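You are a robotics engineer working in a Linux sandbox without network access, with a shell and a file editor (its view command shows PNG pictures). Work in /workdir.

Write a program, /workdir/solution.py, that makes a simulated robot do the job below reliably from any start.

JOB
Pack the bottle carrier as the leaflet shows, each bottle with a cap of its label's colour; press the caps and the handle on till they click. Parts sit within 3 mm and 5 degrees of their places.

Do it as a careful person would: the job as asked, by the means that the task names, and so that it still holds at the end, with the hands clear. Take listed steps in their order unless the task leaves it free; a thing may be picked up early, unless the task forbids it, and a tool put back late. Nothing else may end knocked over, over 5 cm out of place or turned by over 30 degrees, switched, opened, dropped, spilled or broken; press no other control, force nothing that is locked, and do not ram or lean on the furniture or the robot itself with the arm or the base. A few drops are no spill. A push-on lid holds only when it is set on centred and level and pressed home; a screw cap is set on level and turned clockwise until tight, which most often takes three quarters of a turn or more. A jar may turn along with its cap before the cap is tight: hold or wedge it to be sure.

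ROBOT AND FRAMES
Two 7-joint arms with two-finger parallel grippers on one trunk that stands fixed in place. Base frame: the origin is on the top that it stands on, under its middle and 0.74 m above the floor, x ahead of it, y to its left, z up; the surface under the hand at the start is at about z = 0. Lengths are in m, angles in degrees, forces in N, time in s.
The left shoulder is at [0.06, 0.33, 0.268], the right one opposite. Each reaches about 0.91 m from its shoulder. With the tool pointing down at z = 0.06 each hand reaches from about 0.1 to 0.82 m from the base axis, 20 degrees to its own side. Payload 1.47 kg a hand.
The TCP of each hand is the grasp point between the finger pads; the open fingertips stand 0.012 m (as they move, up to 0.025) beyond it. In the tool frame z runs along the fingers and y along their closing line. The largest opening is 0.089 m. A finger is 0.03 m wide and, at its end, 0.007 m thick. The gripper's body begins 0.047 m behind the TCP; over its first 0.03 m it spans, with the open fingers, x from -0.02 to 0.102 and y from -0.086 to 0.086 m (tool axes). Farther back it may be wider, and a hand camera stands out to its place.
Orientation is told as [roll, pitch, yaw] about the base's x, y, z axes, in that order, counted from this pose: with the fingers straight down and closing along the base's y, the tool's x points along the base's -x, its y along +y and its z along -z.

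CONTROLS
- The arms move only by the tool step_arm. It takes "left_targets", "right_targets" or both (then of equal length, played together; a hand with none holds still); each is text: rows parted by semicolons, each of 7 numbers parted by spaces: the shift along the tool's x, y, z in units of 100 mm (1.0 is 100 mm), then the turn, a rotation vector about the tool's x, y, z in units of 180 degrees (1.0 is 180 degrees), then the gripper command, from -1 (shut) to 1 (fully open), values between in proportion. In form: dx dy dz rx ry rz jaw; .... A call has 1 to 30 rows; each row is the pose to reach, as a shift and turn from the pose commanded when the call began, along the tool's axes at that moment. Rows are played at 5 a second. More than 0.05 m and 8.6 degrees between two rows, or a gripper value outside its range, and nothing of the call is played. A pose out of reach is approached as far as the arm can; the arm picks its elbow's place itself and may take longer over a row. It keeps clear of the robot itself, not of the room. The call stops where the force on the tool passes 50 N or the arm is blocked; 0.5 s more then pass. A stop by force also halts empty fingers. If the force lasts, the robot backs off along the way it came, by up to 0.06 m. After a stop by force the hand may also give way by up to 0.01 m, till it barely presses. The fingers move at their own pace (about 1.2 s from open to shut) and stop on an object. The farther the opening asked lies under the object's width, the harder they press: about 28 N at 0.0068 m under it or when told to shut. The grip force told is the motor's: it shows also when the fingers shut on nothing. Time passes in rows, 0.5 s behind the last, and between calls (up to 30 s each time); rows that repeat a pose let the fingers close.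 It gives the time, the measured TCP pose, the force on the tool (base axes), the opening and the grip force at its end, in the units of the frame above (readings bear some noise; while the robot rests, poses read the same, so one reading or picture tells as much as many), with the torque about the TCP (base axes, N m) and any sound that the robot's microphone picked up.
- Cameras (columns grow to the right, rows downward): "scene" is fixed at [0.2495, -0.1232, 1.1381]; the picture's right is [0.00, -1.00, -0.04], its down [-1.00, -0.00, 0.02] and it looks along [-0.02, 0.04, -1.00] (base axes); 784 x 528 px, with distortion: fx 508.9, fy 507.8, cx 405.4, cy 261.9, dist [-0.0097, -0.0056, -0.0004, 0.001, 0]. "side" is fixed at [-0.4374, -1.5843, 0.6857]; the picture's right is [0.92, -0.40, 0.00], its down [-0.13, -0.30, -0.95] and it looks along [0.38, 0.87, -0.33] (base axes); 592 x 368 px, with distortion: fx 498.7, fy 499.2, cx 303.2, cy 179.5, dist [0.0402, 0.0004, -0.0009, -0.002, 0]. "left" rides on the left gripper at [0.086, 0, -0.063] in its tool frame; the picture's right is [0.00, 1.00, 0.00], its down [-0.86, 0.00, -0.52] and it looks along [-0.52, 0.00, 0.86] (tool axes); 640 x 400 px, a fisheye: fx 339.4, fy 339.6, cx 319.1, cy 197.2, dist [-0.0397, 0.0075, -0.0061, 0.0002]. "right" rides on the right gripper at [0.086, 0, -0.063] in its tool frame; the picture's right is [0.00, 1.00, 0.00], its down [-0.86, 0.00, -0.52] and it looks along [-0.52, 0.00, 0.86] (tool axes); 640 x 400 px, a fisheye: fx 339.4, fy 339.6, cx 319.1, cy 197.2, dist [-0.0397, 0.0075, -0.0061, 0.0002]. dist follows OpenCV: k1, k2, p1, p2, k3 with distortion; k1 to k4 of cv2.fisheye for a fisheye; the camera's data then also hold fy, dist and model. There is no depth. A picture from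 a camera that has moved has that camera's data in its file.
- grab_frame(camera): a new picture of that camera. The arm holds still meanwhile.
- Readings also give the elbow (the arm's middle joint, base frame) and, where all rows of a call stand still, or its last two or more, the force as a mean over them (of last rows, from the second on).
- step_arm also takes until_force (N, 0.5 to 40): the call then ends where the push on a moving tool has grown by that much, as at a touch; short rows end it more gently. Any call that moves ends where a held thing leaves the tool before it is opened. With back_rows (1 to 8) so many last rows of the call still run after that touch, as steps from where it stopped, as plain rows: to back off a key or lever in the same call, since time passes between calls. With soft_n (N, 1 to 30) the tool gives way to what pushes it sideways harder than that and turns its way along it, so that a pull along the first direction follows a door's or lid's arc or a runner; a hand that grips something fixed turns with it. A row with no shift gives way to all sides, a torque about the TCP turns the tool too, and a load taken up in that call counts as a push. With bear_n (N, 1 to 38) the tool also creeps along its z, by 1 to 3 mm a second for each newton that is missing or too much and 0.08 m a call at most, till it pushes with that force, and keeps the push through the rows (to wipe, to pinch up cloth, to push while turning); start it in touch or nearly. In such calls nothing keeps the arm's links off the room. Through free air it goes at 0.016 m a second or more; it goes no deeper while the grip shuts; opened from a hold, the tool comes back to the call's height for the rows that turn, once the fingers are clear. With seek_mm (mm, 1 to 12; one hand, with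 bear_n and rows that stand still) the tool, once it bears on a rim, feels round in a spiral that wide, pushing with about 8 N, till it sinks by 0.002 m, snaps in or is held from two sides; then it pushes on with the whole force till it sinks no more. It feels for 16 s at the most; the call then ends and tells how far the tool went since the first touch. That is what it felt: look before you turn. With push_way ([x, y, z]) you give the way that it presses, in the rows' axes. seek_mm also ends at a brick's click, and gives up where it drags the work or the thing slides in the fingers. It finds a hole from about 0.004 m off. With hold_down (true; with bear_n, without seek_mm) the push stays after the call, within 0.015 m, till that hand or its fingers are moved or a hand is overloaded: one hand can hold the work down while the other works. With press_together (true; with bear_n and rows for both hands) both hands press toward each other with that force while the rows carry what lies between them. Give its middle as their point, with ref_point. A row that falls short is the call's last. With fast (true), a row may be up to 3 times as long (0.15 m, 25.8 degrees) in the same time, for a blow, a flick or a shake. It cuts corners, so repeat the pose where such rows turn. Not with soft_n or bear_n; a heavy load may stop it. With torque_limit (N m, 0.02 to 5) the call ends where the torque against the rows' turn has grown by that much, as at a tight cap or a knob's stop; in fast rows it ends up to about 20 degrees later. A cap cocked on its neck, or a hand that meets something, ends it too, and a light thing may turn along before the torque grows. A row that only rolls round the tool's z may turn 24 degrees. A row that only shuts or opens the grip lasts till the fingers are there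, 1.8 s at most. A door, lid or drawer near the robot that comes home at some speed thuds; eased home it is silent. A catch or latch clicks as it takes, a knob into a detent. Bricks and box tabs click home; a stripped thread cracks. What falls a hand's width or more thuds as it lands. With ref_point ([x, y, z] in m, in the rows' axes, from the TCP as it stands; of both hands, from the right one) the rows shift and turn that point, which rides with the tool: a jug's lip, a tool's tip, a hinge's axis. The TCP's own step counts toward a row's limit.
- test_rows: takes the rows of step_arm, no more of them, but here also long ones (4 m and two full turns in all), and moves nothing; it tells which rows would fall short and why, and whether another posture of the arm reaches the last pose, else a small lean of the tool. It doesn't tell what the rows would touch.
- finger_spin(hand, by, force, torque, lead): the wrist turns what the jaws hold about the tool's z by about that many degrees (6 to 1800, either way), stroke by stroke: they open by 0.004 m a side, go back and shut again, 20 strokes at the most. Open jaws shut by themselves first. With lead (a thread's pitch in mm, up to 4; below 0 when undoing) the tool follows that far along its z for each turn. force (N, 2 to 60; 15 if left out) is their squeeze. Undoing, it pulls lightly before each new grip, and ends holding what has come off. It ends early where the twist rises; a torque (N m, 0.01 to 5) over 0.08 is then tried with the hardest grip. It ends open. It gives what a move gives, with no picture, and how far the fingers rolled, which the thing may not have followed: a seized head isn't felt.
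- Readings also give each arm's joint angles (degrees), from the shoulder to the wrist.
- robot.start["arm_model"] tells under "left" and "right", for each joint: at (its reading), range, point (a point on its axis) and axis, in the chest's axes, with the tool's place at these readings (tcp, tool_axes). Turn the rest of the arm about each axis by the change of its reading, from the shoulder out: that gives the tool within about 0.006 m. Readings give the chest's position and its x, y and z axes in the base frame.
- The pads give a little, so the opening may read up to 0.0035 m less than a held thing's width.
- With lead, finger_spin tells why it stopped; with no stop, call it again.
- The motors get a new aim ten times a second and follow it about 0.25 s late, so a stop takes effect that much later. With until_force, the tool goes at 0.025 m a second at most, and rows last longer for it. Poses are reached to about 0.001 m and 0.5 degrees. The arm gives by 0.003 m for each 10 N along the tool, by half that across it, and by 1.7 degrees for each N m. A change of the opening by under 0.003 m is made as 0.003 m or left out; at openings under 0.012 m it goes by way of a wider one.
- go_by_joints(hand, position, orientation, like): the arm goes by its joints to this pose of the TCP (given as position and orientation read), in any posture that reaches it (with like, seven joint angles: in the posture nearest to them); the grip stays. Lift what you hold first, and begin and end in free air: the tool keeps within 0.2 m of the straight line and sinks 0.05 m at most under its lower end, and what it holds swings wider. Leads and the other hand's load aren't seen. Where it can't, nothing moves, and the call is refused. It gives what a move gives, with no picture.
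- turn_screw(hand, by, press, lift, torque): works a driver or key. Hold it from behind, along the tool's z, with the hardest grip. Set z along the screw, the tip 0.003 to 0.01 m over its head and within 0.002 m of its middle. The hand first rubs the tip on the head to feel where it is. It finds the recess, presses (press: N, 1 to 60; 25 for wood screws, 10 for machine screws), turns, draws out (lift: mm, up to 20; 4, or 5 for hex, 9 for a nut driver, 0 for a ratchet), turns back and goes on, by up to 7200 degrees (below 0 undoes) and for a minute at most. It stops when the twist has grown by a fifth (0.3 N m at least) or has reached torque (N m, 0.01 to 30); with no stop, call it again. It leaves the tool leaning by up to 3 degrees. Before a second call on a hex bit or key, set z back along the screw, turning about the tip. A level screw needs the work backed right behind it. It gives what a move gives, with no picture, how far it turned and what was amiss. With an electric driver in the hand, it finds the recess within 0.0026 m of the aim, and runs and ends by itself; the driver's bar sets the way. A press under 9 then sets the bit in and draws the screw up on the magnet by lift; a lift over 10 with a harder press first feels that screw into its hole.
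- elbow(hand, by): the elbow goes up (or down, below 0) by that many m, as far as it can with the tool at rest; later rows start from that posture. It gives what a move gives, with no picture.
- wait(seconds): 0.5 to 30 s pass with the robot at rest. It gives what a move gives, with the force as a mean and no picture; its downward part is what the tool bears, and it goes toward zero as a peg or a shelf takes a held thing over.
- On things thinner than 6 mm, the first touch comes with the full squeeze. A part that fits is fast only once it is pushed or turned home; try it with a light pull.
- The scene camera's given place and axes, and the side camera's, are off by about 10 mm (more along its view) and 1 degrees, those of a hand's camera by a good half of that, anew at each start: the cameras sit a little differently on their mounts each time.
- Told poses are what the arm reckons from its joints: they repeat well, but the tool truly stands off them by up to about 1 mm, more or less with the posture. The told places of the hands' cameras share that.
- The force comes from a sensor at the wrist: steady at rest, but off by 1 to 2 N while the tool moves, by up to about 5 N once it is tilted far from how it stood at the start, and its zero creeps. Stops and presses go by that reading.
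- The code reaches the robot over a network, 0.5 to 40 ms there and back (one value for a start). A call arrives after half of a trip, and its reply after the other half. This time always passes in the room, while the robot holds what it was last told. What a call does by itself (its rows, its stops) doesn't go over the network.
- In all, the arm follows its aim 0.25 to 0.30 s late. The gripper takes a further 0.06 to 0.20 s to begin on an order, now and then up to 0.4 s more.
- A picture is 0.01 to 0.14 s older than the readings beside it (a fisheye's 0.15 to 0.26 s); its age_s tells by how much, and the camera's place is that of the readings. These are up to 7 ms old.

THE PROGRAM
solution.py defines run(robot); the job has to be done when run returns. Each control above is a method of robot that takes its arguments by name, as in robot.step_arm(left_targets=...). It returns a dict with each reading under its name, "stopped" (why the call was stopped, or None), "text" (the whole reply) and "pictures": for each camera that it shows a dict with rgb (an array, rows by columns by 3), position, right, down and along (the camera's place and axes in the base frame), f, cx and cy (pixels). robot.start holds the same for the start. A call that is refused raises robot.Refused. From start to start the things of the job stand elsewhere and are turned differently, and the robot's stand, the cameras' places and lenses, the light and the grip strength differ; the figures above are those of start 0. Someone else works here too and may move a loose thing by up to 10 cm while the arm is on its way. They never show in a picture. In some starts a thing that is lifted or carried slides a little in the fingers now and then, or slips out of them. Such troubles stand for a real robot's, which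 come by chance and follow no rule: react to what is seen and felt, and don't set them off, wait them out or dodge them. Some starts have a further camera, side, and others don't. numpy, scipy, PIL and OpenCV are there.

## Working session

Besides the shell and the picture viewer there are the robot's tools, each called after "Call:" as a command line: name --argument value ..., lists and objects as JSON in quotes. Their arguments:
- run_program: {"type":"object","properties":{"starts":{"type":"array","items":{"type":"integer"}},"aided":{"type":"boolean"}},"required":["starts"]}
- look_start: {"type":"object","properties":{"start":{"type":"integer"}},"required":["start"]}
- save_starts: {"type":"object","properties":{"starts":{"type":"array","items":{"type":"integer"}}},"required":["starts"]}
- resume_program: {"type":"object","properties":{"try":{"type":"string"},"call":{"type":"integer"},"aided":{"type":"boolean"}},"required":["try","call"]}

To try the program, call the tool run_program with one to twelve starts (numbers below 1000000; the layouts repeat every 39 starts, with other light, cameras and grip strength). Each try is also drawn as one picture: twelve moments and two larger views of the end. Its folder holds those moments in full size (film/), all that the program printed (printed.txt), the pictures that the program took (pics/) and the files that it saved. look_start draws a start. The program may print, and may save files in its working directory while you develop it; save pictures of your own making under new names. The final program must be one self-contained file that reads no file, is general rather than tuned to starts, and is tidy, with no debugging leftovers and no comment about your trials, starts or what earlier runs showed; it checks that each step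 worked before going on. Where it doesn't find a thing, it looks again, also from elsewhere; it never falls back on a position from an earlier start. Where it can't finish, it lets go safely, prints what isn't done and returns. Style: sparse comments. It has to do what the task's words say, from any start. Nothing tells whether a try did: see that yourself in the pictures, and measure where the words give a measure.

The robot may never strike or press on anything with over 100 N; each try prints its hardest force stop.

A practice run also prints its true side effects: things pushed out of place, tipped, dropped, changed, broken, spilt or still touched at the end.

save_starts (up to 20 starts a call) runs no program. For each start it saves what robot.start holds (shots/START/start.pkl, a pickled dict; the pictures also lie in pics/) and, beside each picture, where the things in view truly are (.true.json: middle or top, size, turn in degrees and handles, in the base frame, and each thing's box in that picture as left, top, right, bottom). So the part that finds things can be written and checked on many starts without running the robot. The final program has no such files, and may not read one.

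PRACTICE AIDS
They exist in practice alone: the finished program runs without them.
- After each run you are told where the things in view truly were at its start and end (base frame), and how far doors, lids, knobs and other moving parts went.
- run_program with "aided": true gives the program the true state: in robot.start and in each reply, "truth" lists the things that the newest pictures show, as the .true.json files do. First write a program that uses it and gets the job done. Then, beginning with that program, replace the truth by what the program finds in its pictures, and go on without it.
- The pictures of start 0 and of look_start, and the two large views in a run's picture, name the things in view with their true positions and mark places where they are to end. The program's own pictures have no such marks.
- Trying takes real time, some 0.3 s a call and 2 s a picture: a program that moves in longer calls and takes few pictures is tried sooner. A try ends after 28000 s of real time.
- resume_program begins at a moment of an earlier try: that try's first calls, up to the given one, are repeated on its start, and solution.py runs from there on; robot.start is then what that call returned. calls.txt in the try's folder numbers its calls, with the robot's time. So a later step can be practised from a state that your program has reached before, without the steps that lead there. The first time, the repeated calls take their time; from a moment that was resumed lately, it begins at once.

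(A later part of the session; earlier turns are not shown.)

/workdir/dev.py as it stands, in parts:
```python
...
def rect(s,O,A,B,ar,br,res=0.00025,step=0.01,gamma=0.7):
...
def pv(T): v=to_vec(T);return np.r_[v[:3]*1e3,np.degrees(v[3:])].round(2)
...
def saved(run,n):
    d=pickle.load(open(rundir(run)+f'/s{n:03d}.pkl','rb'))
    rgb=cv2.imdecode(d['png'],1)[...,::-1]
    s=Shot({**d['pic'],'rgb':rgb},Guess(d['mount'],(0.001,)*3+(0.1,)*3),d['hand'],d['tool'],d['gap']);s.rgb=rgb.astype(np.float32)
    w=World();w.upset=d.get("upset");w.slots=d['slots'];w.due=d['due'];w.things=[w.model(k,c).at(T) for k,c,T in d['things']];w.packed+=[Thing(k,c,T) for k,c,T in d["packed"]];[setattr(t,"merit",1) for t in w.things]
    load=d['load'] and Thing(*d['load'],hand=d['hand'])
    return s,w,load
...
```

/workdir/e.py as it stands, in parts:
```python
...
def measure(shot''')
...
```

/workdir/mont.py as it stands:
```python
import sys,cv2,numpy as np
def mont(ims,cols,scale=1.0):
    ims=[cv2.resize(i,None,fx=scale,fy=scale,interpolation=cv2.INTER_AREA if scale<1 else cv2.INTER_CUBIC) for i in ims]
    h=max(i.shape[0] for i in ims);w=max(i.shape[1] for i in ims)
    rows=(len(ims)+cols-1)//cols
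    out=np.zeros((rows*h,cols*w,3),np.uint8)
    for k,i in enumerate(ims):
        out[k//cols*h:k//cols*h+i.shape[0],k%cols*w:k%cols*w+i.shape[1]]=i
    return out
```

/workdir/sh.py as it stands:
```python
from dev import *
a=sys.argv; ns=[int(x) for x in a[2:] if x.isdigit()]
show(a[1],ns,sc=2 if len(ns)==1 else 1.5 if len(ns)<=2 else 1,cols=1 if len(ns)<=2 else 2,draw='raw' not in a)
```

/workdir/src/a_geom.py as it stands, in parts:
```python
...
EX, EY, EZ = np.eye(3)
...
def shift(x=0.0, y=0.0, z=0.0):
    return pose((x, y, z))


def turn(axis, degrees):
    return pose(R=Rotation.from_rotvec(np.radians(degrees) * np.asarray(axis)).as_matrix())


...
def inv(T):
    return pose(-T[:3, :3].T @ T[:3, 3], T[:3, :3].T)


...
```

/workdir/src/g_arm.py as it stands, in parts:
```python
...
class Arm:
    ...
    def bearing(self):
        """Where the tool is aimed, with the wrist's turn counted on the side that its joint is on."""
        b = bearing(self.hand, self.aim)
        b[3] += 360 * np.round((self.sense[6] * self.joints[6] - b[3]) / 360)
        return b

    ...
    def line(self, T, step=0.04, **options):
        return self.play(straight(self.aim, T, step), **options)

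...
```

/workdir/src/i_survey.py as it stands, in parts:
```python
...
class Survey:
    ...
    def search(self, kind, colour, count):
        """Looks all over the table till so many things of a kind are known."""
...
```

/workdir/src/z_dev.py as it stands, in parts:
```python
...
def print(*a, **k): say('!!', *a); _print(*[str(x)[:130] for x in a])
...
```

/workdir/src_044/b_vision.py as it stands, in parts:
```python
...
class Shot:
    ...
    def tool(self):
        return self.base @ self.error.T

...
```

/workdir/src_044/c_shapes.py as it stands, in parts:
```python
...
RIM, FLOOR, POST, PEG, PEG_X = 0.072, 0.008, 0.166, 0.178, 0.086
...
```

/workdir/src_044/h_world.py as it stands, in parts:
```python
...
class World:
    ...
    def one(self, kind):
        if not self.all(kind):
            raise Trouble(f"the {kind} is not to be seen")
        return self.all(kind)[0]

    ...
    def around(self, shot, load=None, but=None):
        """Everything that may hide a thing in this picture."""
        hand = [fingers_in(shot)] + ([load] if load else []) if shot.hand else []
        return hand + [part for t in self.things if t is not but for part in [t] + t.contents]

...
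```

```bash
cd /workdir && grep -E "calibrate" runs/046_start88/log.txt runs/044_start49/log.txt | cut -c1-190; grep -E "measure carrier" runs/046_start88/log.txt | head -6 | cut -c1-120;  grep -vE "check_load|measure carrier|grip 0\.0|grip 0 0.0 |\] see |elbow" runs/046_start88/log.txt | sed -n '5,15p;52,95p' | cut -c1-140; python sh.py 46.88 22 23 24 25
```

```text
runs/046_start88/log.txt:[37 t50 p10] calibrate left [ 0.34  0.95  0.79 -0.1  -0.39  0.18] [574.63 -57.09   0.     0.     0.   105.07]
runs/046_start88/log.txt:[68 t95 p15] calibrate right [ 3.21 -7.34 -5.01  0.26  0.24  0.15] [574.46 -56.7    0.     0.     0.   105.19]
runs/044_start49/log.txt:[34 t46 p10] calibrate left [ 6.17 -3.65  0.6   0.21  0.03 -0.27] [574.41 -57.38   0.     0.     0.   105.02]
runs/044_start49/log.txt:[67 t87 p15] calibrate right [-3.21 -1.74  1.1  -0.15  0.59 -0.36] [574.5  -57.29   0.     0.     0.   105.05]
[96 t140 p19] measure carrier [ 0.29  0.51  0.4   0.02 -0.01  0.01]
[141 t201 p23] measure carrier [-0.12 -0.07 -0.42  0.08 -0.02  0.14]
[186 t246 p25] measure carrier [-0.05 -0.   -0.07  0.06 -0.01  0.15]
[230 t287 p27] measure carrier [ 0.05 -0.41 -0.13  0.09  0.01  0.03]
[312 t391 p32] measure carrier [ 0.36 -0.47 -0.11 -0.    0.01 -0.1 ]
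[363 t472 p36] measure carrier [ 0.05 -1.09 -0.06 -0.06  0.02 -0.33]
[79 t114 p16] go_over ===== long divider left lon(756,135) direct [  0.75 -16.07   0.07  -8.71  30.  ]
[83 t123 p17] measure long divider [-0.29 -0.16 -0.03  0.   -0.01 -0.16]
[86 t127 p17] grip 0 0.0048 26.2
[86 t127 p17] slot ('long', 0.04) False
[92 t133 p18]    end 0.4
[96 t140 p19] go_to_seat [  0.67 -38.58   0.16 -36.31  30.09]
[99 t144 p19]    rim -1.0 at [-9.85 19.86 63.2 ] rot [0.15 0.2  0.18] F [-0.57  0.57  0.9 ] M [-0.06  0.07 -0.03]
[102 t148 p19]    rim 1.0 at [ 9.01 20.62 63.25] rot [0.15 0.   0.18] F [-0.24  0.27  1.1 ] M [-0.08  0.02 -0.04]
[108 t152 p19]    peck 6.0 at [-1.97  0.32 60.16] rot [-0.02  2.93 -0.02] F [-0.33 -0.84  0.5 ] M [ 0.07 -0.01  0.04]
[110 t154 p19]    peck 6.5 at [-0.91 -0.05 61.17] rot [-0.03  2.93  0.08] F [ 0.05  0.19 -0.2 ] M [-0.03 -0.   -0.02]
[111 t154 p19]    level 0.0 at [-0.3  -0.91 55.84] rot [0.06 0.23 0.03] F [0.12 0.07 0.7 ] M [-0.02  0.06  0.01]
[220 t275 p25] !! short divider: the short divider did not find its second groove
[220 t275 p25] pack short divider
[221 t275 p25] grip 0 0.0048 26.3
[226 t280 p26]    end -1.2
[230 t287 p27] go_to_seat [  0.64 -32.61   0.16  39.87  30.57]
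[233 t292 p27]    rim -1.0 at [-8.77  6.45 63.45] rot [-0.01  0.06  0.01] F [ 0.12 -0.62  0.8 ] M [0.05 0.09 0.04]
[236 t294 p27]    rim 1.0 at [ 8.76  6.35 69.64] rot [-0.01  0.06  0.01] F [ 0.34  0.26 -0.2 ] M [-0.03  0.03  0.  ]
[241 t300 p27]    rim -1.0 at [-8.67  6.15 61.31] rot [ 0.07 -0.11  0.07] F [-0.22 -0.17  0.8 ] M [0.01 0.02 0.01]
[244 t304 p27]    rim 1.0 at [ 8.96  5.53 59.03] rot [ 0.15 -0.11  0.13] F [-0.09 -1.5   0.2 ] M [ 0.1  -0.03  0.05]
[250 t308 p27]    peck 6.0 at [-1.19 -0.61 60.46] rot [0.16 3.86 0.02] F [ 0.09 -0.11 -0.1 ] M [0.03 0.05 0.01]
[252 t309 p27]    peck 6.5 at [ 0.39  0.4  64.12] rot [ 0.09  4.16 -0.44] F [0.23 0.98 4.6 ] M [ 0.01  0.3  -0.06]
[255 t312 p27]    peck 6.5 at [ 0.46  1.69 63.58] rot [ 0.11  4.46 -1.04] F [0.12 0.09 2.5 ] M [ 0.05  0.18 -0.  ]
[258 t314 p27]    peck 6.5 at [ 0.55 -0.86 63.16] rot [-0.03  4.36  0.31] F [0.5  0.74 3.3 ] M [ 0.    0.25 -0.05]
[261 t316 p27]    peck 6.5 at [ 1.45 -0.35 62.84] rot [-0.01  4.26 -0.19] F [0.22 0.07 3.1 ] M [ 0.05  0.15 -0.  ]
[264 t318 p27]    peck 6.5 at [ 3.07  0.5  62.61] rot [ 0.08  4.16 -0.14] F [0.43 0.95 2.7 ] M [0.06 0.07 0.02]
[267 t321 p27]    peck 6.5 at [ 3.81 -0.   62.41] rot [ 0.08  4.16 -0.14] F [0.46 0.45 2.4 ] M [0.04 0.08 0.01]
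[270 t323 p27]    peck 6.5 at [ 5.32  0.71 62.31] rot [ 0.08  4.16 -0.14] F [0.96 1.19 2.1 ] M [ 0.03  0.01 -0.03]
[273 t325 p27]    peck 6.5 at [ 6.91 -0.23 62.31] rot [-0.01  4.16 -0.19] F [0.66 0.42 2.8 ] M [-0.05 -0.04 -0.05]
[274 t326 p27] !! short divider: the short divider did not find its second groove
[274 t326 p27] pack short divider
[275 t327 p27] grip 0 0.0048 26.9
[281 t332 p28]    end -1.9
[285 t346 p28] set_down sho(288,-70) [  0.47 -58.4    0.27  58.4   33.37]
[296 t362 p29] go_over ===== short divider right sho(285,-69) direct [  0.36  46.22   0.06 -45.63   0.  ]
[300 t372 p30] measure short divider [ 2.64 -0.07 -0.21  0.   -0.   -0.26]
[303 t375 p30] grip 0 0.0048 26.1
[308 t382 p31]    end -0.3
[312 t391 p32] go_to_seat [  0.64  29.8    0.16 -26.23  -0.  ]
[315 t396 p32]    rim -1.0 at [-9.95  7.29 63.97] rot [ 0.09 -0.2  -0.07] F [-0.08  0.31  0.7 ] M [-0.02  0.02 -0.  ]
[318 t399 p32]    rim 1.0 at [ 9.14  7.84 63.78] rot [ 0.09 -0.3  -0.07] F [ 0.05 -0.8   0.5 ] M [ 0.07  0.07 -0.  ]
[323 t403 p32]    peck 6.0 at [-2.41 -0.06 59.97] rot [ 0.1   3.86 -0.07] F [ 0.25  0.79 -0.1 ] M [0.01 0.06 0.02]
[325 t404 p32]    peck 6.5 at [-0.32 -0.55 59.37] rot [ 0.1   3.86 -0.07] F [-0.42 -0.28  0.  ] M [-0.02  0.   -0.01]
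[326 t405 p32]    level 0.0 at [-1.46 -0.5  54.4 ] rot [-0.01 -0.14  0.13] F [ 0.11  0.19 -0.1 ] M [ 0.08 -0.14  0.01]
[327 t409 p32]    down 1.2 at [-0.86 -0.54  5.12] rot [-0.11 -0.14  0.13] F [-0.79  0.25 -0.  ] M [ 0.01 -0.14  0.02]
[335 t424 p32]    height 2.7
[335 t424 p32] pack short divider
[346 t442 p33] go_over ===== short divider left sho(742,97) direct [  0.74 -19.01   0.07  -5.88  30.  ]
[350 t453 p34] measure short divider [-3.43 -0.01 -0.02  0.02 -0.    0.19]
[353 t456 p34] grip 0 0.0048 26.1
[353 t456 p34] slot ('short', 0.0) False
[359 t464 p35]    end -0.3
[363 t472 p36] go_to_seat [  0.68 -35.3    0.16  39.02  30.2 ]
[366 t477 p36]    rim -1.0 at [-9.93  4.97 63.59] rot [-0.11 -0.07 -0.14] F [ 0.37 -0.42  1.3 ] M [0.02 0.11 0.03]
[369 t481 p36]    rim 1.0 at [ 8.71  4.58 63.64] rot [-0.11 -0.17 -0.14] F [-0.11 -0.09  0.5 ] M [-0.02 -0.06 -0.01]
```

View /workdir/v/a.png

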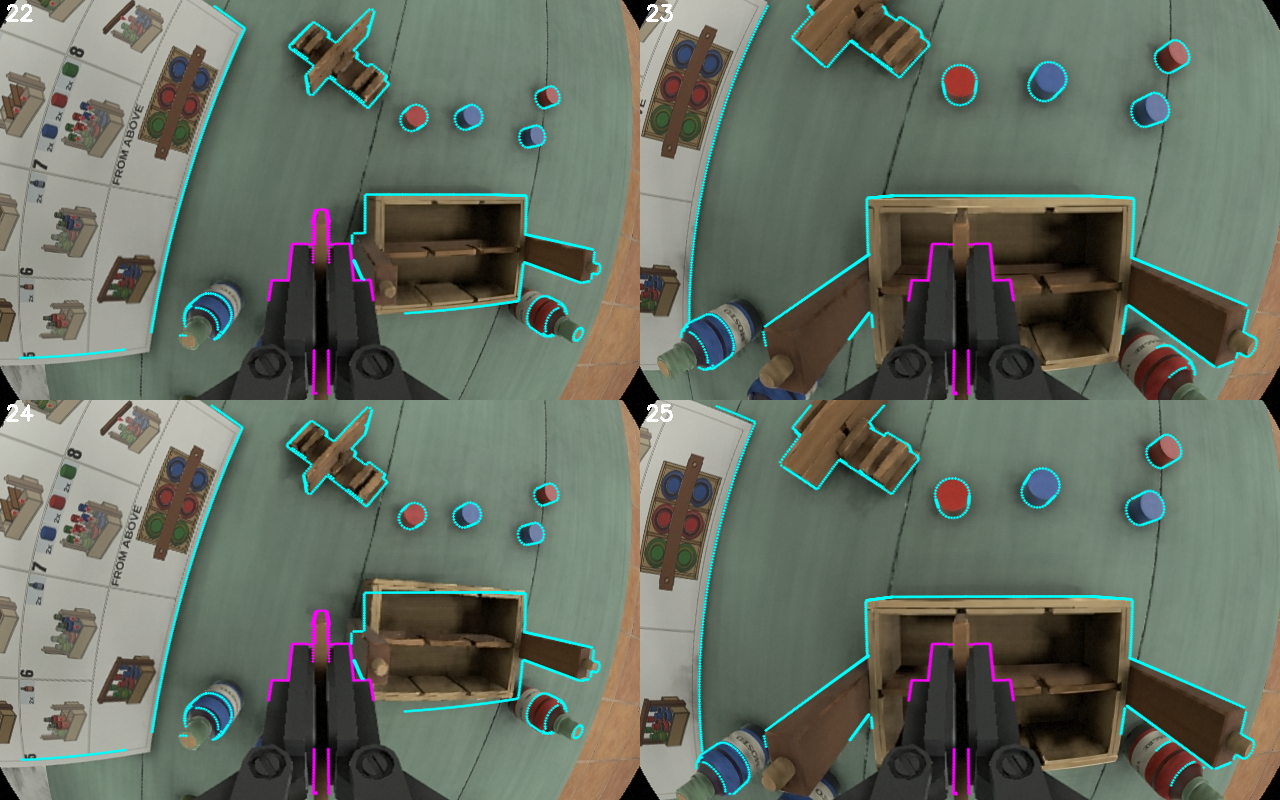

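```bash
cd /workdir && sed -n 1,43p src/c_shapes.py | cut -c1-170; sed -n '/^def end_line/,$p' src/d_fit.py; cat > t59.py <<'E'
from dev import *
ims=[]
for run,n in (('46.88',23),('46.88',25),('46.88',27),('44.49',23),('46.88',32),('46.88',36)):
    s,w,load=saved(run,n); c=w.one('carrier'); C=measure(s,c,w.around(s,load,c),0.0012,0.4)
    L=inv(C)@s.tool@load.T; sg=np.sign(L[1,0]); x0=np.sign(L[0,3])*0.0245
    R=C@shift(x0,sg*0.05,RIM)@turn(EZ,0 if sg>0 else 180)
    im=rect(s,R[:3,3],R[:3,0],R[:3,1],(-0.016,0.016),(-0.02,0.012),0.00008,0,0.6)
    for x in (-0.0025,0.0025): cv2.line(im,(int((x+0.016)/0.00008),0),(int((x+0.016)/0.00008),60),(255,255,0))
    for y in (0.0045,): cv2.line(im,(0,int((0.012-y)/0.00008)),(60,int((0.012-y)/0.00008)),(255,255,0))
    print(run,n,pv(inv(R)@s.tool@load.T)); ims.append(im)
cv2.imwrite('v/a.png',np.vstack([np.hstack(ims[:3]),np.hstack(ims[3:])]))
E
python t59.py
```

```text
# ---------------------------------------------------------------- the parts, each standing on z = 0

RIM, FLOOR, POST, PEG, PEG_X = 0.072, 0.008, 0.166, 0.178, 0.086
CELL_X, CELL_Y = 0.049, 0.0245
HALF = {"long": 0.0735, "short": 0.049}
HEIGHT = {"long": 0.06, "short": 0.06, "bottle": 0.125, "cap": 0.027, "handle": 0.016}
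RACK = (("short", -0.04), ("short", 0.0), ("long", 0.04))
COLOURS = ("green", "red", "blue")


def both(v):
    return -v, v


def carrier_shape():
    parts = [Box(both(0.079), both(0.0545), (0, RIM), "wood", 0.0005)]
    for s in (-1, 1):
        parts += [Box((s * 0.079, s * 0.093), both(0.013), (0, POST), "wood", 0.0015),
                  Rod(0.004, (POST, PEG), "wood", 0.0008, s * PEG_X)]
    return parts


def divider_shape(kind, y=0.0, z=0.0):
    half, across = HALF[kind], (y - 0.0025, y + 0.0025)
    low, high = (z, z + 0.03), (z + 0.03, z + 0.06)
    if kind == "long":
        spans = [(both(half), low), ((-half, -0.0275), high), (both(0.0215), high), ((0.0275, half), high)]
    else:
        spans = [(both(half), high), ((-half, -0.003), low), ((0.003, half), low)]
    return [Box(x, across, up, "wood", 0.0004) for x, up in spans]


def rack_shape(slots=()):
    parts = [Box(both(0.018), both(0.057), (0, FLOOR), "wood")]
    parts += [Box(both(0.018), (y - 0.011, y + 0.011), (FLOOR, 0.022), "wood") for _, y in RACK]
    return parts + [part for kind, y in slots for part in divider_shape(kind, y, FLOOR)]


def bottle_shape(colour, lying):
    """From above, a standing bottle shows its cork and a lying one its white band."""
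    return [Rod(0.021, (0, 0.021), None, 0.001), Rod(0.021, (0.021, 0.048), "paper" if lying else None, 0.001),
def end_line(shot, divider, x):
    """Points of the camera's frame, that far beyond the corner of a divider's near end that stands out in the picture."""
    C, half = divider.seen_from(shot), HALF[divider.kind]
    return apply(C, np.outer(half + x, EX) + EZ * HEIGHT[divider.kind] * (inv(C)[0, 3] < half))


def sight_end(shot, divider, others):
    """The camera and the divider's near end, in the frame that the divider is told in; None unless it shows clearly."""
    X = end_line(shot, divider, np.arange(-0.025, 0.03, 0.0001))
    uv = shot.pixel(X + np.outer((-0.001, 0, 0.001), divider.seen_from(shot)[:3, 1])[:, None])
    colour = sample(shot.image, uv).mean(0) + 0.05
    tone = np.log(colour[:, 0] / colour[:, 1])
    level = np.convolve(tone, np.ones(20) / 20, "valid")
    inner, outer = level[:-40], level[40:]
    k = (np.minimum(inner, 0.4) - 2 * np.abs(outer)).argmax()
    if inner[k] < 0.2 or abs(outer[k]) > 0.12 or in_the_way(shot, others, 9 * X[k + 10:k + 50]).any():
        return None
    end = X[k + (tone[k:k + 60] > (inner[k] + outer[k]) / 2).sum()]
    return apply(divider.T @ inv(divider.seen_from(shot)), [0 * EZ, end])


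def by_end(divider, sighting):
    """The divider's pose, moved lengthwise so that its near end lies on the line of sight."""
    if sighting is None:
        return divider.T
    (eye, end), half = apply(inv(divider.T), sighting), HALF[divider.kind]
    z = HEIGHT[divider.kind] * (eye[0] < half)
    return divider.T @ shift(eye[0] + (end - eye)[0] * (z - eye[2]) / (end - eye)[2] - half)


def fingers_in(shot):
    return Thing("fingers", parts=finger_shape(shot.gap), hand=shot.hand)
46.88 23 [ -0.68 -49.78  22.27   0.23   0.2   90.06]
46.88 25 [ -0.27 -49.98  22.29  -0.08   0.22  89.84]
46.88 27 [ -0.26 -49.65  22.2   -0.06   0.03  90.01]
44.49 23 [ -0.26 -49.97  22.82  -0.02   0.    89.92]
46.88 32 [ -1.45 -50.36  21.67   0.31  -0.16  90.43]
46.88 36 [  1.29 -49.58  24.12   0.05  -0.21  90.36]
```

View /workdir/v/a.png

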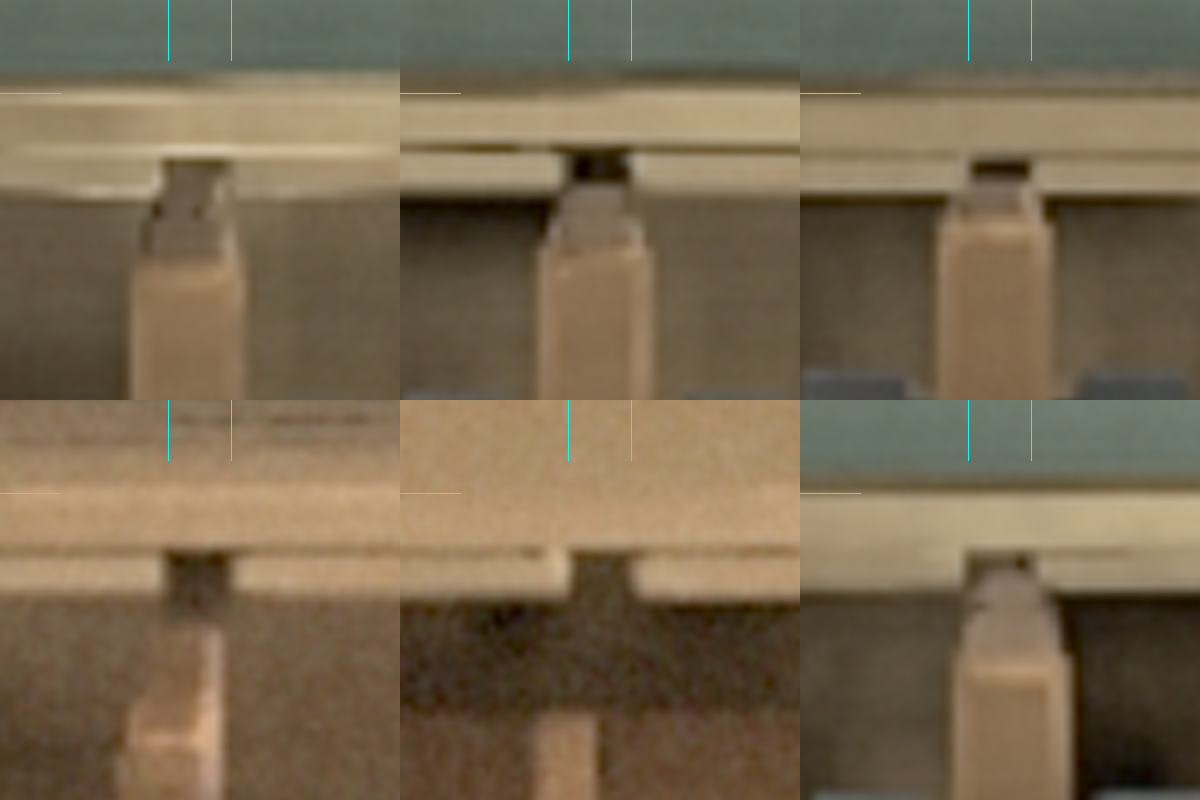

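```bash
cd /workdir && cat > t56.py <<'E'
from dev import *
import re
rows=[]
for f in sorted(glob.glob('runs/03[1-9]_start*/log.txt')+glob.glob('runs/04*_start*/log.txt')):
    cur=None
    for l in open(f):
        m=re.search(r'p(\d+)\]    rim (\S+) at \[([^\]]*)\]',l)
        if m:
            y,z=map(float,m.group(3).split()[1:])
            if float(m.group(2))<0: cur=[z]
            elif cur and y<13:
                try: d=pickle.load(open(f[:-7]+f's{int(m.group(1)):03d}.pkl','rb'))
                except FileNotFoundError: continue
                C=[T for k,c,T in d['things'] if k=='carrier'][0]; L=inv(C)@d['tool']@d['load'][2]
                rows.append((f[5:16],bool(L[0,1]*L[0,3]>0),round(bearing(d['hand'],d['tool'])[4]),y,cur[0],z))
for tw in (False,True):
    R=[r for r in rows if r[1]==tw]; print('toward post',tw,len(R))
    for r in R:
        if abs(r[4]-r[5])>0.9: print('  ',r)
print([(r[2],r[3]) for r in rows if r[1] and abs(r[4]-r[5])<0.9])
E
python t56.py
```

```text
toward post False 53
   ('037_start27', False, 0, 7.03, 77.28, 68.71)
   ('037_start27', False, -6, 6.46, 63.44, 59.74)
   ('044_start39', False, 0, 6.45, 67.53, 64.4)
   ('046_start51', False, 0, 6.23, 69.74, 64.11)
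   ('046_start53', False, 0, 6.56, 67.24, 64.82)
   ('046_start58', False, 0, 6.25, 69.17, 64.45)
   ('046_start59', False, 0, 5.43, 68.3, 64.59)
toward post True 64
   ('043_start22', True, 0, 5.16, 61.11, 64.29)
   ('044_start39', True, 0, 6.2, 67.93, 63.8)
   ('044_start48', True, 10, 6.58, 66.01, 63.14)
   ('044_start48', True, 8, 6.83, 61.89, 64.0)
   ('044_start49', True, 20, 6.17, 67.63, 64.01)
   ('044_start49', True, 17, 4.36, 65.94, 64.2)
   ('044_start49', True, 16, 6.38, 66.74, 64.27)
   ('044_start50', True, 0, 6.61, 71.05, 64.64)
   ('046_start53', True, 0, 6.49, 71.1, 65.33)
   ('046_start88', True, 30, 6.59, 62.73, 63.89)
   ('046_start88', True, 31, 6.35, 63.45, 69.64)
   ('046_start88', True, 31, 5.53, 61.31, 59.03)
[(0, 5.57), (-20, 6.68), (0, 6.46), (0, 6.35), (0, 5.96), (0, 5.52), (1, 5.89), (0, 5.7), (-10, 5.78), (0, 6.61), (-20, 6.02), (0, 6.0), (-10, 5.96), (-20, 5.6), (-10, 5.58), (0, 6.85), (0, 5.69), (0, 5.71), (0, 5.17), (0, 5.44), (0, 6.0), (0, 5.83), (0, 5.78), (0, 5.78), (0, 5.98), (0, 5.5), (-20, 6.15), (0, 4.94), (-20, 7.47), (0, 6.15), (0, 6.17), (-20, 6.0), (0, 5.13), (0, 6.3), (0, 5.22), (0, 6.1), (0, 6.29), (0, 4.72), (0, 6.18), (0, 6.65), (0, 6.02), (0, 6.08), (0, 6.57), (0, 6.69), (0, 6.48), (0, 4.65), (0, 5.74), (0, 6.38), (-20, 5.53), (0, 6.05), (30, 6.65), (0, 7.84)]
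```

```bash
cd /workdir && for f in 046_start51 046_start53 046_start58 046_start59 044_start39 044_start50; do echo $f; awk '/ rim -1.0/{split($0,a,"[][]"); n=split(a[4],b," "); if (b[3]>65.5) k=9} k>0{print; k--}' runs/$f/log.txt | grep -E "rim|down|level|!!" | sed -E 's/ +/ /g' | cut -c1-110; done
```

```text
046_start51
[102 t157 p19] rim -1.0 at [-9.77 19.71 83.83] rot [-0.1 0.18 0.2 ] F [-0.07 0.51 0.6 ] M [-0.03 0.08 -0.05]
[105 t162 p19] rim 1.0 at [ 8.99 20.66 64.16] rot [-0.1 -0.02 0.3 ] F [ 0.38 -0.19 1.5 ] M [0.05 0.08 0.02]
[110 t166 p19] rim -1.0 at [-7.71 20.67 60.87] rot [-0.01 -0.56 -0.05] F [-2.4 -0.71 -4.9 ] M [-0. 0.23 0.05]
[113 t170 p19] rim 1.0 at [ 9.17 20.36 62.68] rot [ 0.08 0.04 -0.11] F [-0.47 -0.16 1. ] M [ 0.08 -0.1 0.03]
[157 t210 p21] rim -1.0 at [-9.54 19.45 67.86] rot [0.1 0.27 0.06] F [0.64 0.28 0.4 ] M [-0.07 0.18 -0.02]
[160 t214 p21] rim 1.0 at [ 8.49 20.79 62.25] rot [0.1 0.07 0.06] F [0.52 0.55 0.3 ] M [-0.05 0.04 -0.04]
[169 t221 p21] level 0.0 at [-0.48 0.13 55.13] rot [-0.18 0.18 0.15] F [ 0.2 0.3 -0.7] M [-0.02 -0.07 -0.02]
[170 t223 p21] down 1.2 at [-0.63 -0.07 35.7 ] rot [-0.18 0.18 0.15] F [ 0.25 0.43 -0.2 ] M [-0.07 0.06 -0.03]
[263 t362 p32] rim -1.0 at [-9.08 6.24 69.74] rot [0.01 0.11 0.13] F [-0.6 -0.37 0.4 ] M [ 0.05 0.01 -0. ]
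[266 t365 p32] rim 1.0 at [ 9.37 6.23 64.11] rot [0.01 0.01 0.13] F [ 0.13 -0.05 0.1 ] M [0.01 0.01 0. ]
[271 t370 p32] rim -1.0 at [-8.88 6.37 63.56] rot [ 0.11 -0.02 0.13] F [-0.34 0.28 1.1 ] M [-0.04 0.02 -0.01]
[274 t373 p32] rim 1.0 at [ 9.51 6.27 63.83] rot [ 0.11 -0.22 0.13] F [-0.07 0.41 0.2 ] M [-0.06 -0.02 0. ]
[287 t383 p32] level 0.0 at [-0.47 0.06 54.58] rot [-0.09 -0.23 -0.16] F [-0.26 -0.66 -0.3 ] M [ 0.09 -0.1 -0.
[288 t387 p32] down 1.2 at [-1.22 0.37 4.68] rot [-0.09 -0.23 -0.16] F [-0.08 0.18 -0.5 ] M [-0.04 -0.03 -0. ]
046_start53
[148 t198 p22] rim -1.0 at [-8.95 5.92 71.1 ] rot [-0.22 0.06 0.29] F [ 0.01 -0.22 0.5 ] M [0.01 0.03 0.01]
[152 t203 p22] rim 1.0 at [ 8.6 6.49 65.33] rot [-0.22 -0.04 0.29] F [-0.18 0.13 0.3 ] M [-0.04 0.01 0. ]
[157 t207 p22] rim -1.0 at [-8.79 6.28 63.47] rot [-0.22 -0.07 0.2 ] F [-0.09 0.18 0.3 ] M [-0. 0.01 0.02]
[160 t210 p22] rim 1.0 at [ 9.19 6.57 63.55] rot [-0.22 -0.07 0.2 ] F [-0.35 -0.41 0.5 ] M [ 0.04 0. -0. ]
[168 t216 p22] level 0.0 at [-0.38 0.39 55.29] rot [ 0.08 -0.01 -0.32] F [0.48 0.37 0.2 ] M [0.04 0.01 0.01]
[169 t220 p22] down 1.2 at [-0.19 -0.17 4.95] rot [-0.12 0.09 -0.31] F [-0.04 -0.14 -0.1 ] M [0.02 0.01 0.01]
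[203 t274 p26] rim -1.0 at [-9.19 7.25 67.24] rot [ 0.11 0.24 -0.06] F [-0.49 -0.15 0.7 ] M [-0. 0.04 0.01]
[206 t277 p26] rim 1.0 at [ 8.61 6.56 64.82] rot [ 0.11 0.14 -0.06] F [0.09 0.05 0.6 ] M [-0.05 0.04 0. ]
[214 t283 p26] level 0.0 at [-0.75 0.13 55.05] rot [0.21 0.21 0.03] F [ 0.92 -0.87 -0.2 ] M [-0.05 -0.01 -0.02
[215 t287 p26] down 1.2 at [-0.68 -0.23 4.77] rot [0.21 0.21 0.03] F [ 0.09 0.05 -0.1 ] M [-0.02 0.02 0.03]
046_start58
[88 t122 p18] rim -1.0 at [-9.56 19.27 69.63] rot [0.07 0.11 0.13] F [0.1 0. 1.1] M [-0.01 0.06 -0. ]
[91 t126 p18] rim 1.0 at [ 9.16 19.75 64. ] rot [ 0.07 -0.09 0.13] F [0.2 0.2 0.3] M [-0.03 -0.03 -0.02]
[100 t133 p18] level 0.0 at [ 0.01 0.35 55.17] rot [ 0.07 0.01 -0.07] F [ 0.09 0.7 -0.4 ] M [ 0.05 -0.03 -0. ]
[101 t134 p18] down 1.2 at [ 0. 0.47 36.55] rot [-0.02 0.01 -0.12] F [ 0.4 0.1 -0.2] M [-0.02 0.03 -0.01]
[177 t251 p26] rim -1.0 at [-8.84 6.22 69.17] rot [-0.13 -0.04 0.2 ] F [ 0.41 -0.49 1. ] M [-0. 0.04 0.01]
[180 t255 p26] rim 1.0 at [ 9.17 6.25 64.45] rot [-0.03 -0.04 0.2 ] F [-0.2 -0. 0.5] M [-0.02 0.03 -0.02]
[185 t260 p26] rim -1.0 at [-8.35 6.13 63.58] rot [ 0.27 -0.13 0.18] F [0.1 0. 1.2] M [-0.04 0.03 0.01]
[188 t263 p26] rim 1.0 at [ 9.52 5.88 64.14] rot [-0.22 0.07 -0.29] F [ 0. -0.2 0.4] M [ 0.02 0.04 -0.01]
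[198 t270 p26] level 0.0 at [-1.13 -0.04 55.11] rot [ 0.07 -0.13 -0.11] F [-0.2 -0. 0.1] M [ 0.02 0. -0.06]
[199 t274 p26] down 1.2 at [-0.8 -0.4 4.87] rot [ 0.07 -0.03 -0.21] F [-0.11 0.5 -0.2 ] M [-0.06 -0.03 -0. ]
046_start59
[158 t235 p22] rim -1.0 at [-9.13 5.41 68.3 ] rot [-0.04 0. 0.11] F [-0.06 0.31 0.4 ] M [-0.01 0.05 -0.02]
[161 t239 p22] rim 1.0 at [ 8.83 5.43 64.59] rot [-0.04 0. 0.11] F [-0.52 -0.13 0.5 ] M [ 0.02 -0.04 0.01]
[168 t244 p22] level 0.0 at [-0.21 0.32 54.61] rot [0.06 0.05 0.21] F [ 0.37 -0.25 -0.1 ] M [-0.05 0.03 0.03]
[169 t248 p22] down 1.2 at [-0.62 -0.2 4.81] rot [0.06 0.15 0.21] F [ 0.4 -0.06 -0. ] M [ 0.01 0.05 -0. ]
044_start39
[156 t214 p23] rim -1.0 at [-9.32 5.77 67.93] rot [0.21 0.19 0.15] F [-0. -0. 0.9] M [-0.02 0.08 0.01]
[159 t218 p23] rim 1.0 at [ 8.67 6.2 63.8 ] rot [0.21 0.09 0.15] F [0.22 0.23 0.7 ] M [-0.03 0.04 -0.01]
[164 t222 p23] rim -1.0 at [-8.91 5.36 63.38] rot [-0.19 -0.17 0.26] F [-0.45 -0.01 0.2 ] M [-0.01 0.02 0.01]
[167 t226 p23] rim 1.0 at [ 9.26 6.15 63.9 ] rot [-0.09 -0.07 0.05] F [-0.23 0.22 0.6 ] M [-0. 0.01 0. ]
[174 t231 p23] level 0.0 at [-0.31 -0.78 54.64] rot [ 0.11 -0.1 0.45] F [0.43 0.68 0.1 ] M [ 0.03 -0. -0.04]
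[175 t235 p23] down 1.2 at [-0.46 -0.37 5.07] rot [ 0.01 -0. 0.45] F [ 0.27 0.1 -0.1 ] M [-0.02 0.03 -0.01]
[207 t287 p27] rim -1.0 at [-8.97 6.69 67.53] rot [-0.11 0.03 -0.13] F [-0.13 -0.27 0.6 ] M [0.02 0.08 0.01]
[210 t290 p27] rim 1.0 at [ 8.8 6.45 64.4 ] rot [-0.01 -0.07 -0.13] F [-0.04 -0.09 1. ] M [ 0.01 0.03 -0.01]
[218 t296 p27] level 0.0 at [-0.58 -0.47 54.9 ] rot [0.09 0.19 0.36] F [ 0.13 0.05 -0.2 ] M [-0.02 0.03 -0.01]
[219 t300 p27] down 1.2 at [-0.35 0.37 4.94] rot [0.09 0.19 0.36] F [ 0.13 0.05 -0. ] M [-0.01 0. -0.01]
044_start50
[198 t282 p26] rim -1.0 at [-9.06 6.24 71.05] rot [0.04 0.1 0.01] F [-0.2 -0.2 0.2] M [-0.01 0.02 0.03]
[201 t286 p26] rim 1.0 at [ 9.45 6.61 64.64] rot [ 0.04 -0. -0.09] F [ 0.1 -0. 0.9] M [-0.02 -0.04 -0. ]
[206 t290 p26] rim -1.0 at [-9.49 6.34 63.32] rot [0.24 0.21 0.1 ] F [-0. -0.6 0.9] M [0.03 0.03 0.01]
[209 t294 p26] rim 1.0 at [ 8.92 6.65 63.55] rot [0.24 0.11 0.1 ] F [-0.1 0.1 0.4] M [ 0.01 -0.01 0.01]
[216 t299 p26] level 0.0 at [-0.33 -0.02 55.29] rot [ 0.24 -0.12 0.4 ] F [ 1.2 0.19 -0.4 ] M [ 0.05 -0.08 -0.0
[217 t303 p26] down 1.2 at [-0.54 0.55 5.05] rot [ 0.24 -0.02 0.4 ] F [-0.2 0.3 0.1] M [-0.03 -0.03 -0. ]
```

```bash
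cd /workdir; wc -l src/*.py; cat src/g_arm.py
```

```text
   232 src/a_geom.py
   125 src/b_vision.py
   175 src/c_shapes.py
   145 src/d_fit.py
   181 src/e_find.py
   186 src/f_reach.py
   231 src/g_arm.py
   153 src/h_world.py
   164 src/i_survey.py
   239 src/j_hands.py
   324 src/k_job.py
   117 src/z_dev.py
  2272 total


# ---------------------------------------------------------------- moving an arm

DETOURS = ((0.7, 0.25), (0.7, 0.3), (0.5, 0.25), (0.6, 0.33), (0.4, 0.25), (0.45, 0.4), (0.3, 0.25), (0.3, 0.42),
           (0.3, 0.54), (0.2, 0.6))  # greatest radius and least height of a swing round the shoulder


def straight(A, B, step=0.04):
    far, turned = apart(A, B)
    n = int(max(1, np.ceil(far / step), np.ceil(turned / 7.5)))
    return [blend(A, B, (i + 1) / n) for i in range(n)]


class Trouble(Exception):
    """A step did not go as planned."""


class Blocked(Trouble):
    """An arm ran against something."""


class Arm:
    def __init__(self, robot, hand):
        self.robot, self.hand, self.reply = robot, hand, robot.start
        self.aim, self.opening = self.pose, self.gap
        self.mount = Guess(np.eye(4), (0.004, 0.004, 0.009, 0.5, 0.5, 0.5))
        self.load = self.sighting = self.way = self.other = None
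        self.parked = False
        self.snaps = self.failures = 0
        self.sense = np.sign(np.array(robot.start["arm_model"][hand]["axis"])[:, 2])

    @property
    def pose(self):
        return read_pose(self.reply, self.hand)

    @property
    def gap(self):
        return self.reply[self.hand + "_finger_gap"]

    @property
    def joints(self):
        return np.array(self.reply[self.hand + "_joint angles"])

    @property
    def wrench(self):
        return np.r_[self.reply[self.hand + "_wrist_force"], self.reply[self.hand + "_wrist_torque"]]

    @property
    def bearing(self):
        """Where the tool is aimed, with the wrist's turn counted on the side that its joint is on."""
        b = bearing(self.hand, self.aim)
        b[3] += 360 * np.round((self.sense[6] * self.joints[6] - b[3]) / 360)
        return b

    def call(self, control, **arguments):
        try:
            return getattr(self.robot, control)(**arguments)
        except self.robot.Refused as refusal:
            raise Trouble(f"{control} was refused: {refusal}")

    def rows(self, path):
        jaw = np.clip(self.opening / 0.0444 - 1, -1, 1)
        moves = [to_vec(inv(self.aim) @ T) for T in path]
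        for last, v in zip(moves, moves[1:]):
            if np.linalg.norm(v[3:] - last[3:]) > np.pi:  # past half a turn, keep turning the same way
                v[3:] -= 2 * np.pi * unit(v[3:])
        text = "; ".join(" ".join(f"{x:.5f}" for x in (*v[:3] * 10, *v[3:] / np.pi, jaw)) for v in moves)
        return {self.hand + "_targets": text}

    def play(self, path, **options):
        """Runs along the poses; tells whether a touch ended it."""
        self.parked = False
        for first in range(0, len(path), 30):
            part = path[first:first + 30]
            self.reply = self.call("step_arm", **self.rows(part), **options)
            self.snaps += any(sound in str(self.reply.get("heard")) for sound in ("snap", "click"))
            stopped = self.reply["stopped"]
            if stopped and "row's line" in stopped:
                ends = [self.aim] + part
                line = [blend(A, B, s) for A, B in zip(ends, ends[1:]) for s in np.linspace(0, 1, 81)]
                self.aim = min(line, key=lambda T, p=self.pose[:3, 3]: np.linalg.norm(T[:3, 3] - p))
                return True
            if stopped:
                self.aim = self.pose
                raise (Blocked if "blocked" in stopped else Trouble)(f"the {self.hand} arm {stopped}")
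            self.aim = part[-1]
        return False

    def line(self, T, step=0.04, **options):
        return self.play(straight(self.aim, T, step), **options)

    def arrive(self):
        """In free air the hand has to be where it is aimed."""
        wanted = self.aim
        for _ in range(2):
            far, turned = apart(self.pose, wanted)
            if far < 0.003 and turned < 1.5:
                return
            self.aim = self.pose
            self.line(wanted)
        if apart(self.pose, wanted)[0] > 0.003 or apart(self.pose, wanted)[1] > 1.5:
            self.aim = self.pose
            raise Trouble(f"the {self.hand} hand fell short")

    def move(self, T):
        self.line(T)
        self.arrive()

    def feel(self, T, force, step=0.04):
        """Turns to T where it is, then goes there gently; tells whether it touched on the way."""
        turned = pose(self.aim[:3, 3], T[:3, :3])
        if apart(self.aim, turned)[1] > 0.3:
            self.line(turned)
        self.aim = turned
        return self.line(T, step, until_force=force)

    def land(self, T, force, step, expected):
        """Feels down toward T. The force on a moving tool is noisy, so a touch above the expected height is felt again."""
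        for _ in range(8):
            before = self.pose[2, 3]
            if not self.feel(T, force, step):
                return False
            if self.pose[2, 3] < expected or self.pose[2, 3] > before - 0.0008:
                break
        return True

    def lower(self, T):
        if self.feel(T, 6):
            raise Trouble(f"the {self.hand} hand met something on its way down")
        self.arrive()

    def grip(self, opening):
        self.opening = opening
        self.play([self.aim])

    def look(self):
        self.reply = self.call("wait", seconds=0.5)  # a picture is older than its readings
        picture = self.call("grab_frame", camera=self.hand)["pictures"][self.hand]
        self.shot = Shot(picture, self.mount, self.hand, self.pose, self.gap)
        return self.shot

    def preview(self, T):
        """The camera as it would stand with the tool at T."""
        shot = copy.copy(self.shot)
        shot.base, shot.gap, shot.error = T, self.gap, Guess(np.eye(4), (0,) * 6)
        return shot

    def holds(self, width):
        return max(width - 0.004, 0.002) < self.gap < width + 0.004

    def off_other(self, path):
        """How far the arm stays from the other one."""
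        return spacing(np.concatenate([bones(self.hand, T) for T in path]), bones(self.other.hand, self.other.aim))

    def can_play(self, path):
        if self.off_other(path[-2:]) < APART:
            return False
        keep = np.unique(np.linspace(len(path) - 1, 0, min(len(path), 30)).round().astype(int))
        return "fall short" not in self.call("test_rows", **self.rows([path[i] for i in keep]))["text"]

    def route(self, T, room):
        """Poses that lead round the shoulder to T, clear of everything; None if there is no such way."""
        a, b = self.bearing, bearing(self.hand, T)
        plans = [[a, b]] if min(a[0], b[0]) > 0.26 or np.abs(a - b)[[1, 3]].max() < 15 else []
        pairs = sorted(itertools.product(DETOURS, repeat=2), key=lambda pair: pair[0] != pair[1])
        for pair, lean in itertools.product(pairs, (1, 0)):
            via = [(min(max(p[0], 0.28), far), p[1], max(min(a[2], b[2]), high), p[3], lean * p[4])
                   for p, (far, high) in zip((a, b), pair)]
            plans.append([a, *np.array(via), b])
        ends = room.free([self.aim, T], self.gap, self.load)
        margin, gap = min(0.015, ends - 0.2 * abs(ends)), min(APART, 0.95 * self.off_other([self.aim]))
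        ample = min(0.04, room.off_wall(self.aim), room.off_wall(T)) - 0.01
        least, best = min(ample, 0), None
        for knots in plans:
            path = straight(self.aim, at_bearing(self.hand, *a))[:-1]
            for p, q in zip(knots, knots[1:]):
                d = np.abs(q - p)
                length = np.linalg.norm([d[0], np.radians(d[1]) * max(p[0], q[0]), d[2]])
                n = int(np.ceil(max(length / 0.04, np.hypot((q - p)[[1, 3]].sum(), d[4]) / 7.5, d[3] / 12)))
                path += [at_bearing(self.hand, *(p + (q - p) * (i + 1) / n)) for i in range(n)]
            path = path[:-1] + straight(at_bearing(self.hand, *b), T)
            spans = [np.linalg.norm(limbs(self.hand, P)[0]) for P in path]
            if max(spans) > max(0.643, spans[0]) or self.off_other(path) < gap:
                continue
            if (off_wall := min(map(room.off_wall, path))) >= least and room.free(path, self.gap, self.load) >= margin:
                if off_wall >= ample:
                    return path
                least, best = off_wall + 0.005, path
        return best

    def travel(self, path, room):
        """Follows a route. The elbow drifts sideways in a swing, so it is raised again, more often near the wall."""
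        swing = 15 if min(map(room.off_wall, path)) < 0.12 else 50
        start, passed = self.bearing[1], [self.aim] + path
        for _, leg in itertools.groupby(path, lambda T: abs(bearing(self.hand, T)[1] - start) // swing):
            try:
                self.play(list(leg))
            except Blocked:
                here = min(range(len(passed)), key=lambda i: np.dot(apart(passed[i], self.aim), (1, 0.005)))
                back = passed[max(here - 5, 0):max(here, 1)][::-1]
                self.play(straight(self.aim, back[0]) + back[1:])
                raise
            if np.linalg.norm(self.reply[self.hand + "_elbow"] - bones(self.hand, self.aim)[1]) > 0.04 + 0.001 * swing:
                self.reply = self.call("elbow", hand=self.hand, by=0.3)
        self.arrive()

    def untwist(self, room):
        """Passing a straight shoulder or wrist can leave the arm in a mirrored posture with little range; undoes that."""
        if np.abs(self.joints[[2, 4]]).max() < 95:
            return

        def cost(azimuth):
            T = at_bearing(self.hand, 0.36, azimuth, 0.42)
            return abs(azimuth - self.bearing[1]) / 200 + ramp(room.off_wall(T), 0.15, -0.05) + ramp(self.off_other([T]), 0.3, 0.1)

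        azimuth = min(range(-90, 91, 15), key=cost)
        T = at_bearing(self.hand, 0.36, azimuth, 0.42)
        self.line(shift(z=max(0.38 - self.aim[2, 3], 0)) @ self.aim)
        self.reply = self.call("go_by_joints", hand=self.hand, position=T[:3, 3].tolist(), orientation=angles_of(T),
                               like=[float(self.sense[0] * azimuth), -25, 0, 110, 0, 80, 0])
        self.aim = T
        self.arrive()

    def back_out(self):
        """Leaves the work by the way it came."""
        if self.way:
            (top, low), self.way = self.way, None
            rise = top[2, 3] - self.aim[2, 3]
            if rise > 0.002:
                self.move(shift(*(top - low)[:3, 3] * rise / (top - low)[2, 3]) @ self.aim)
```

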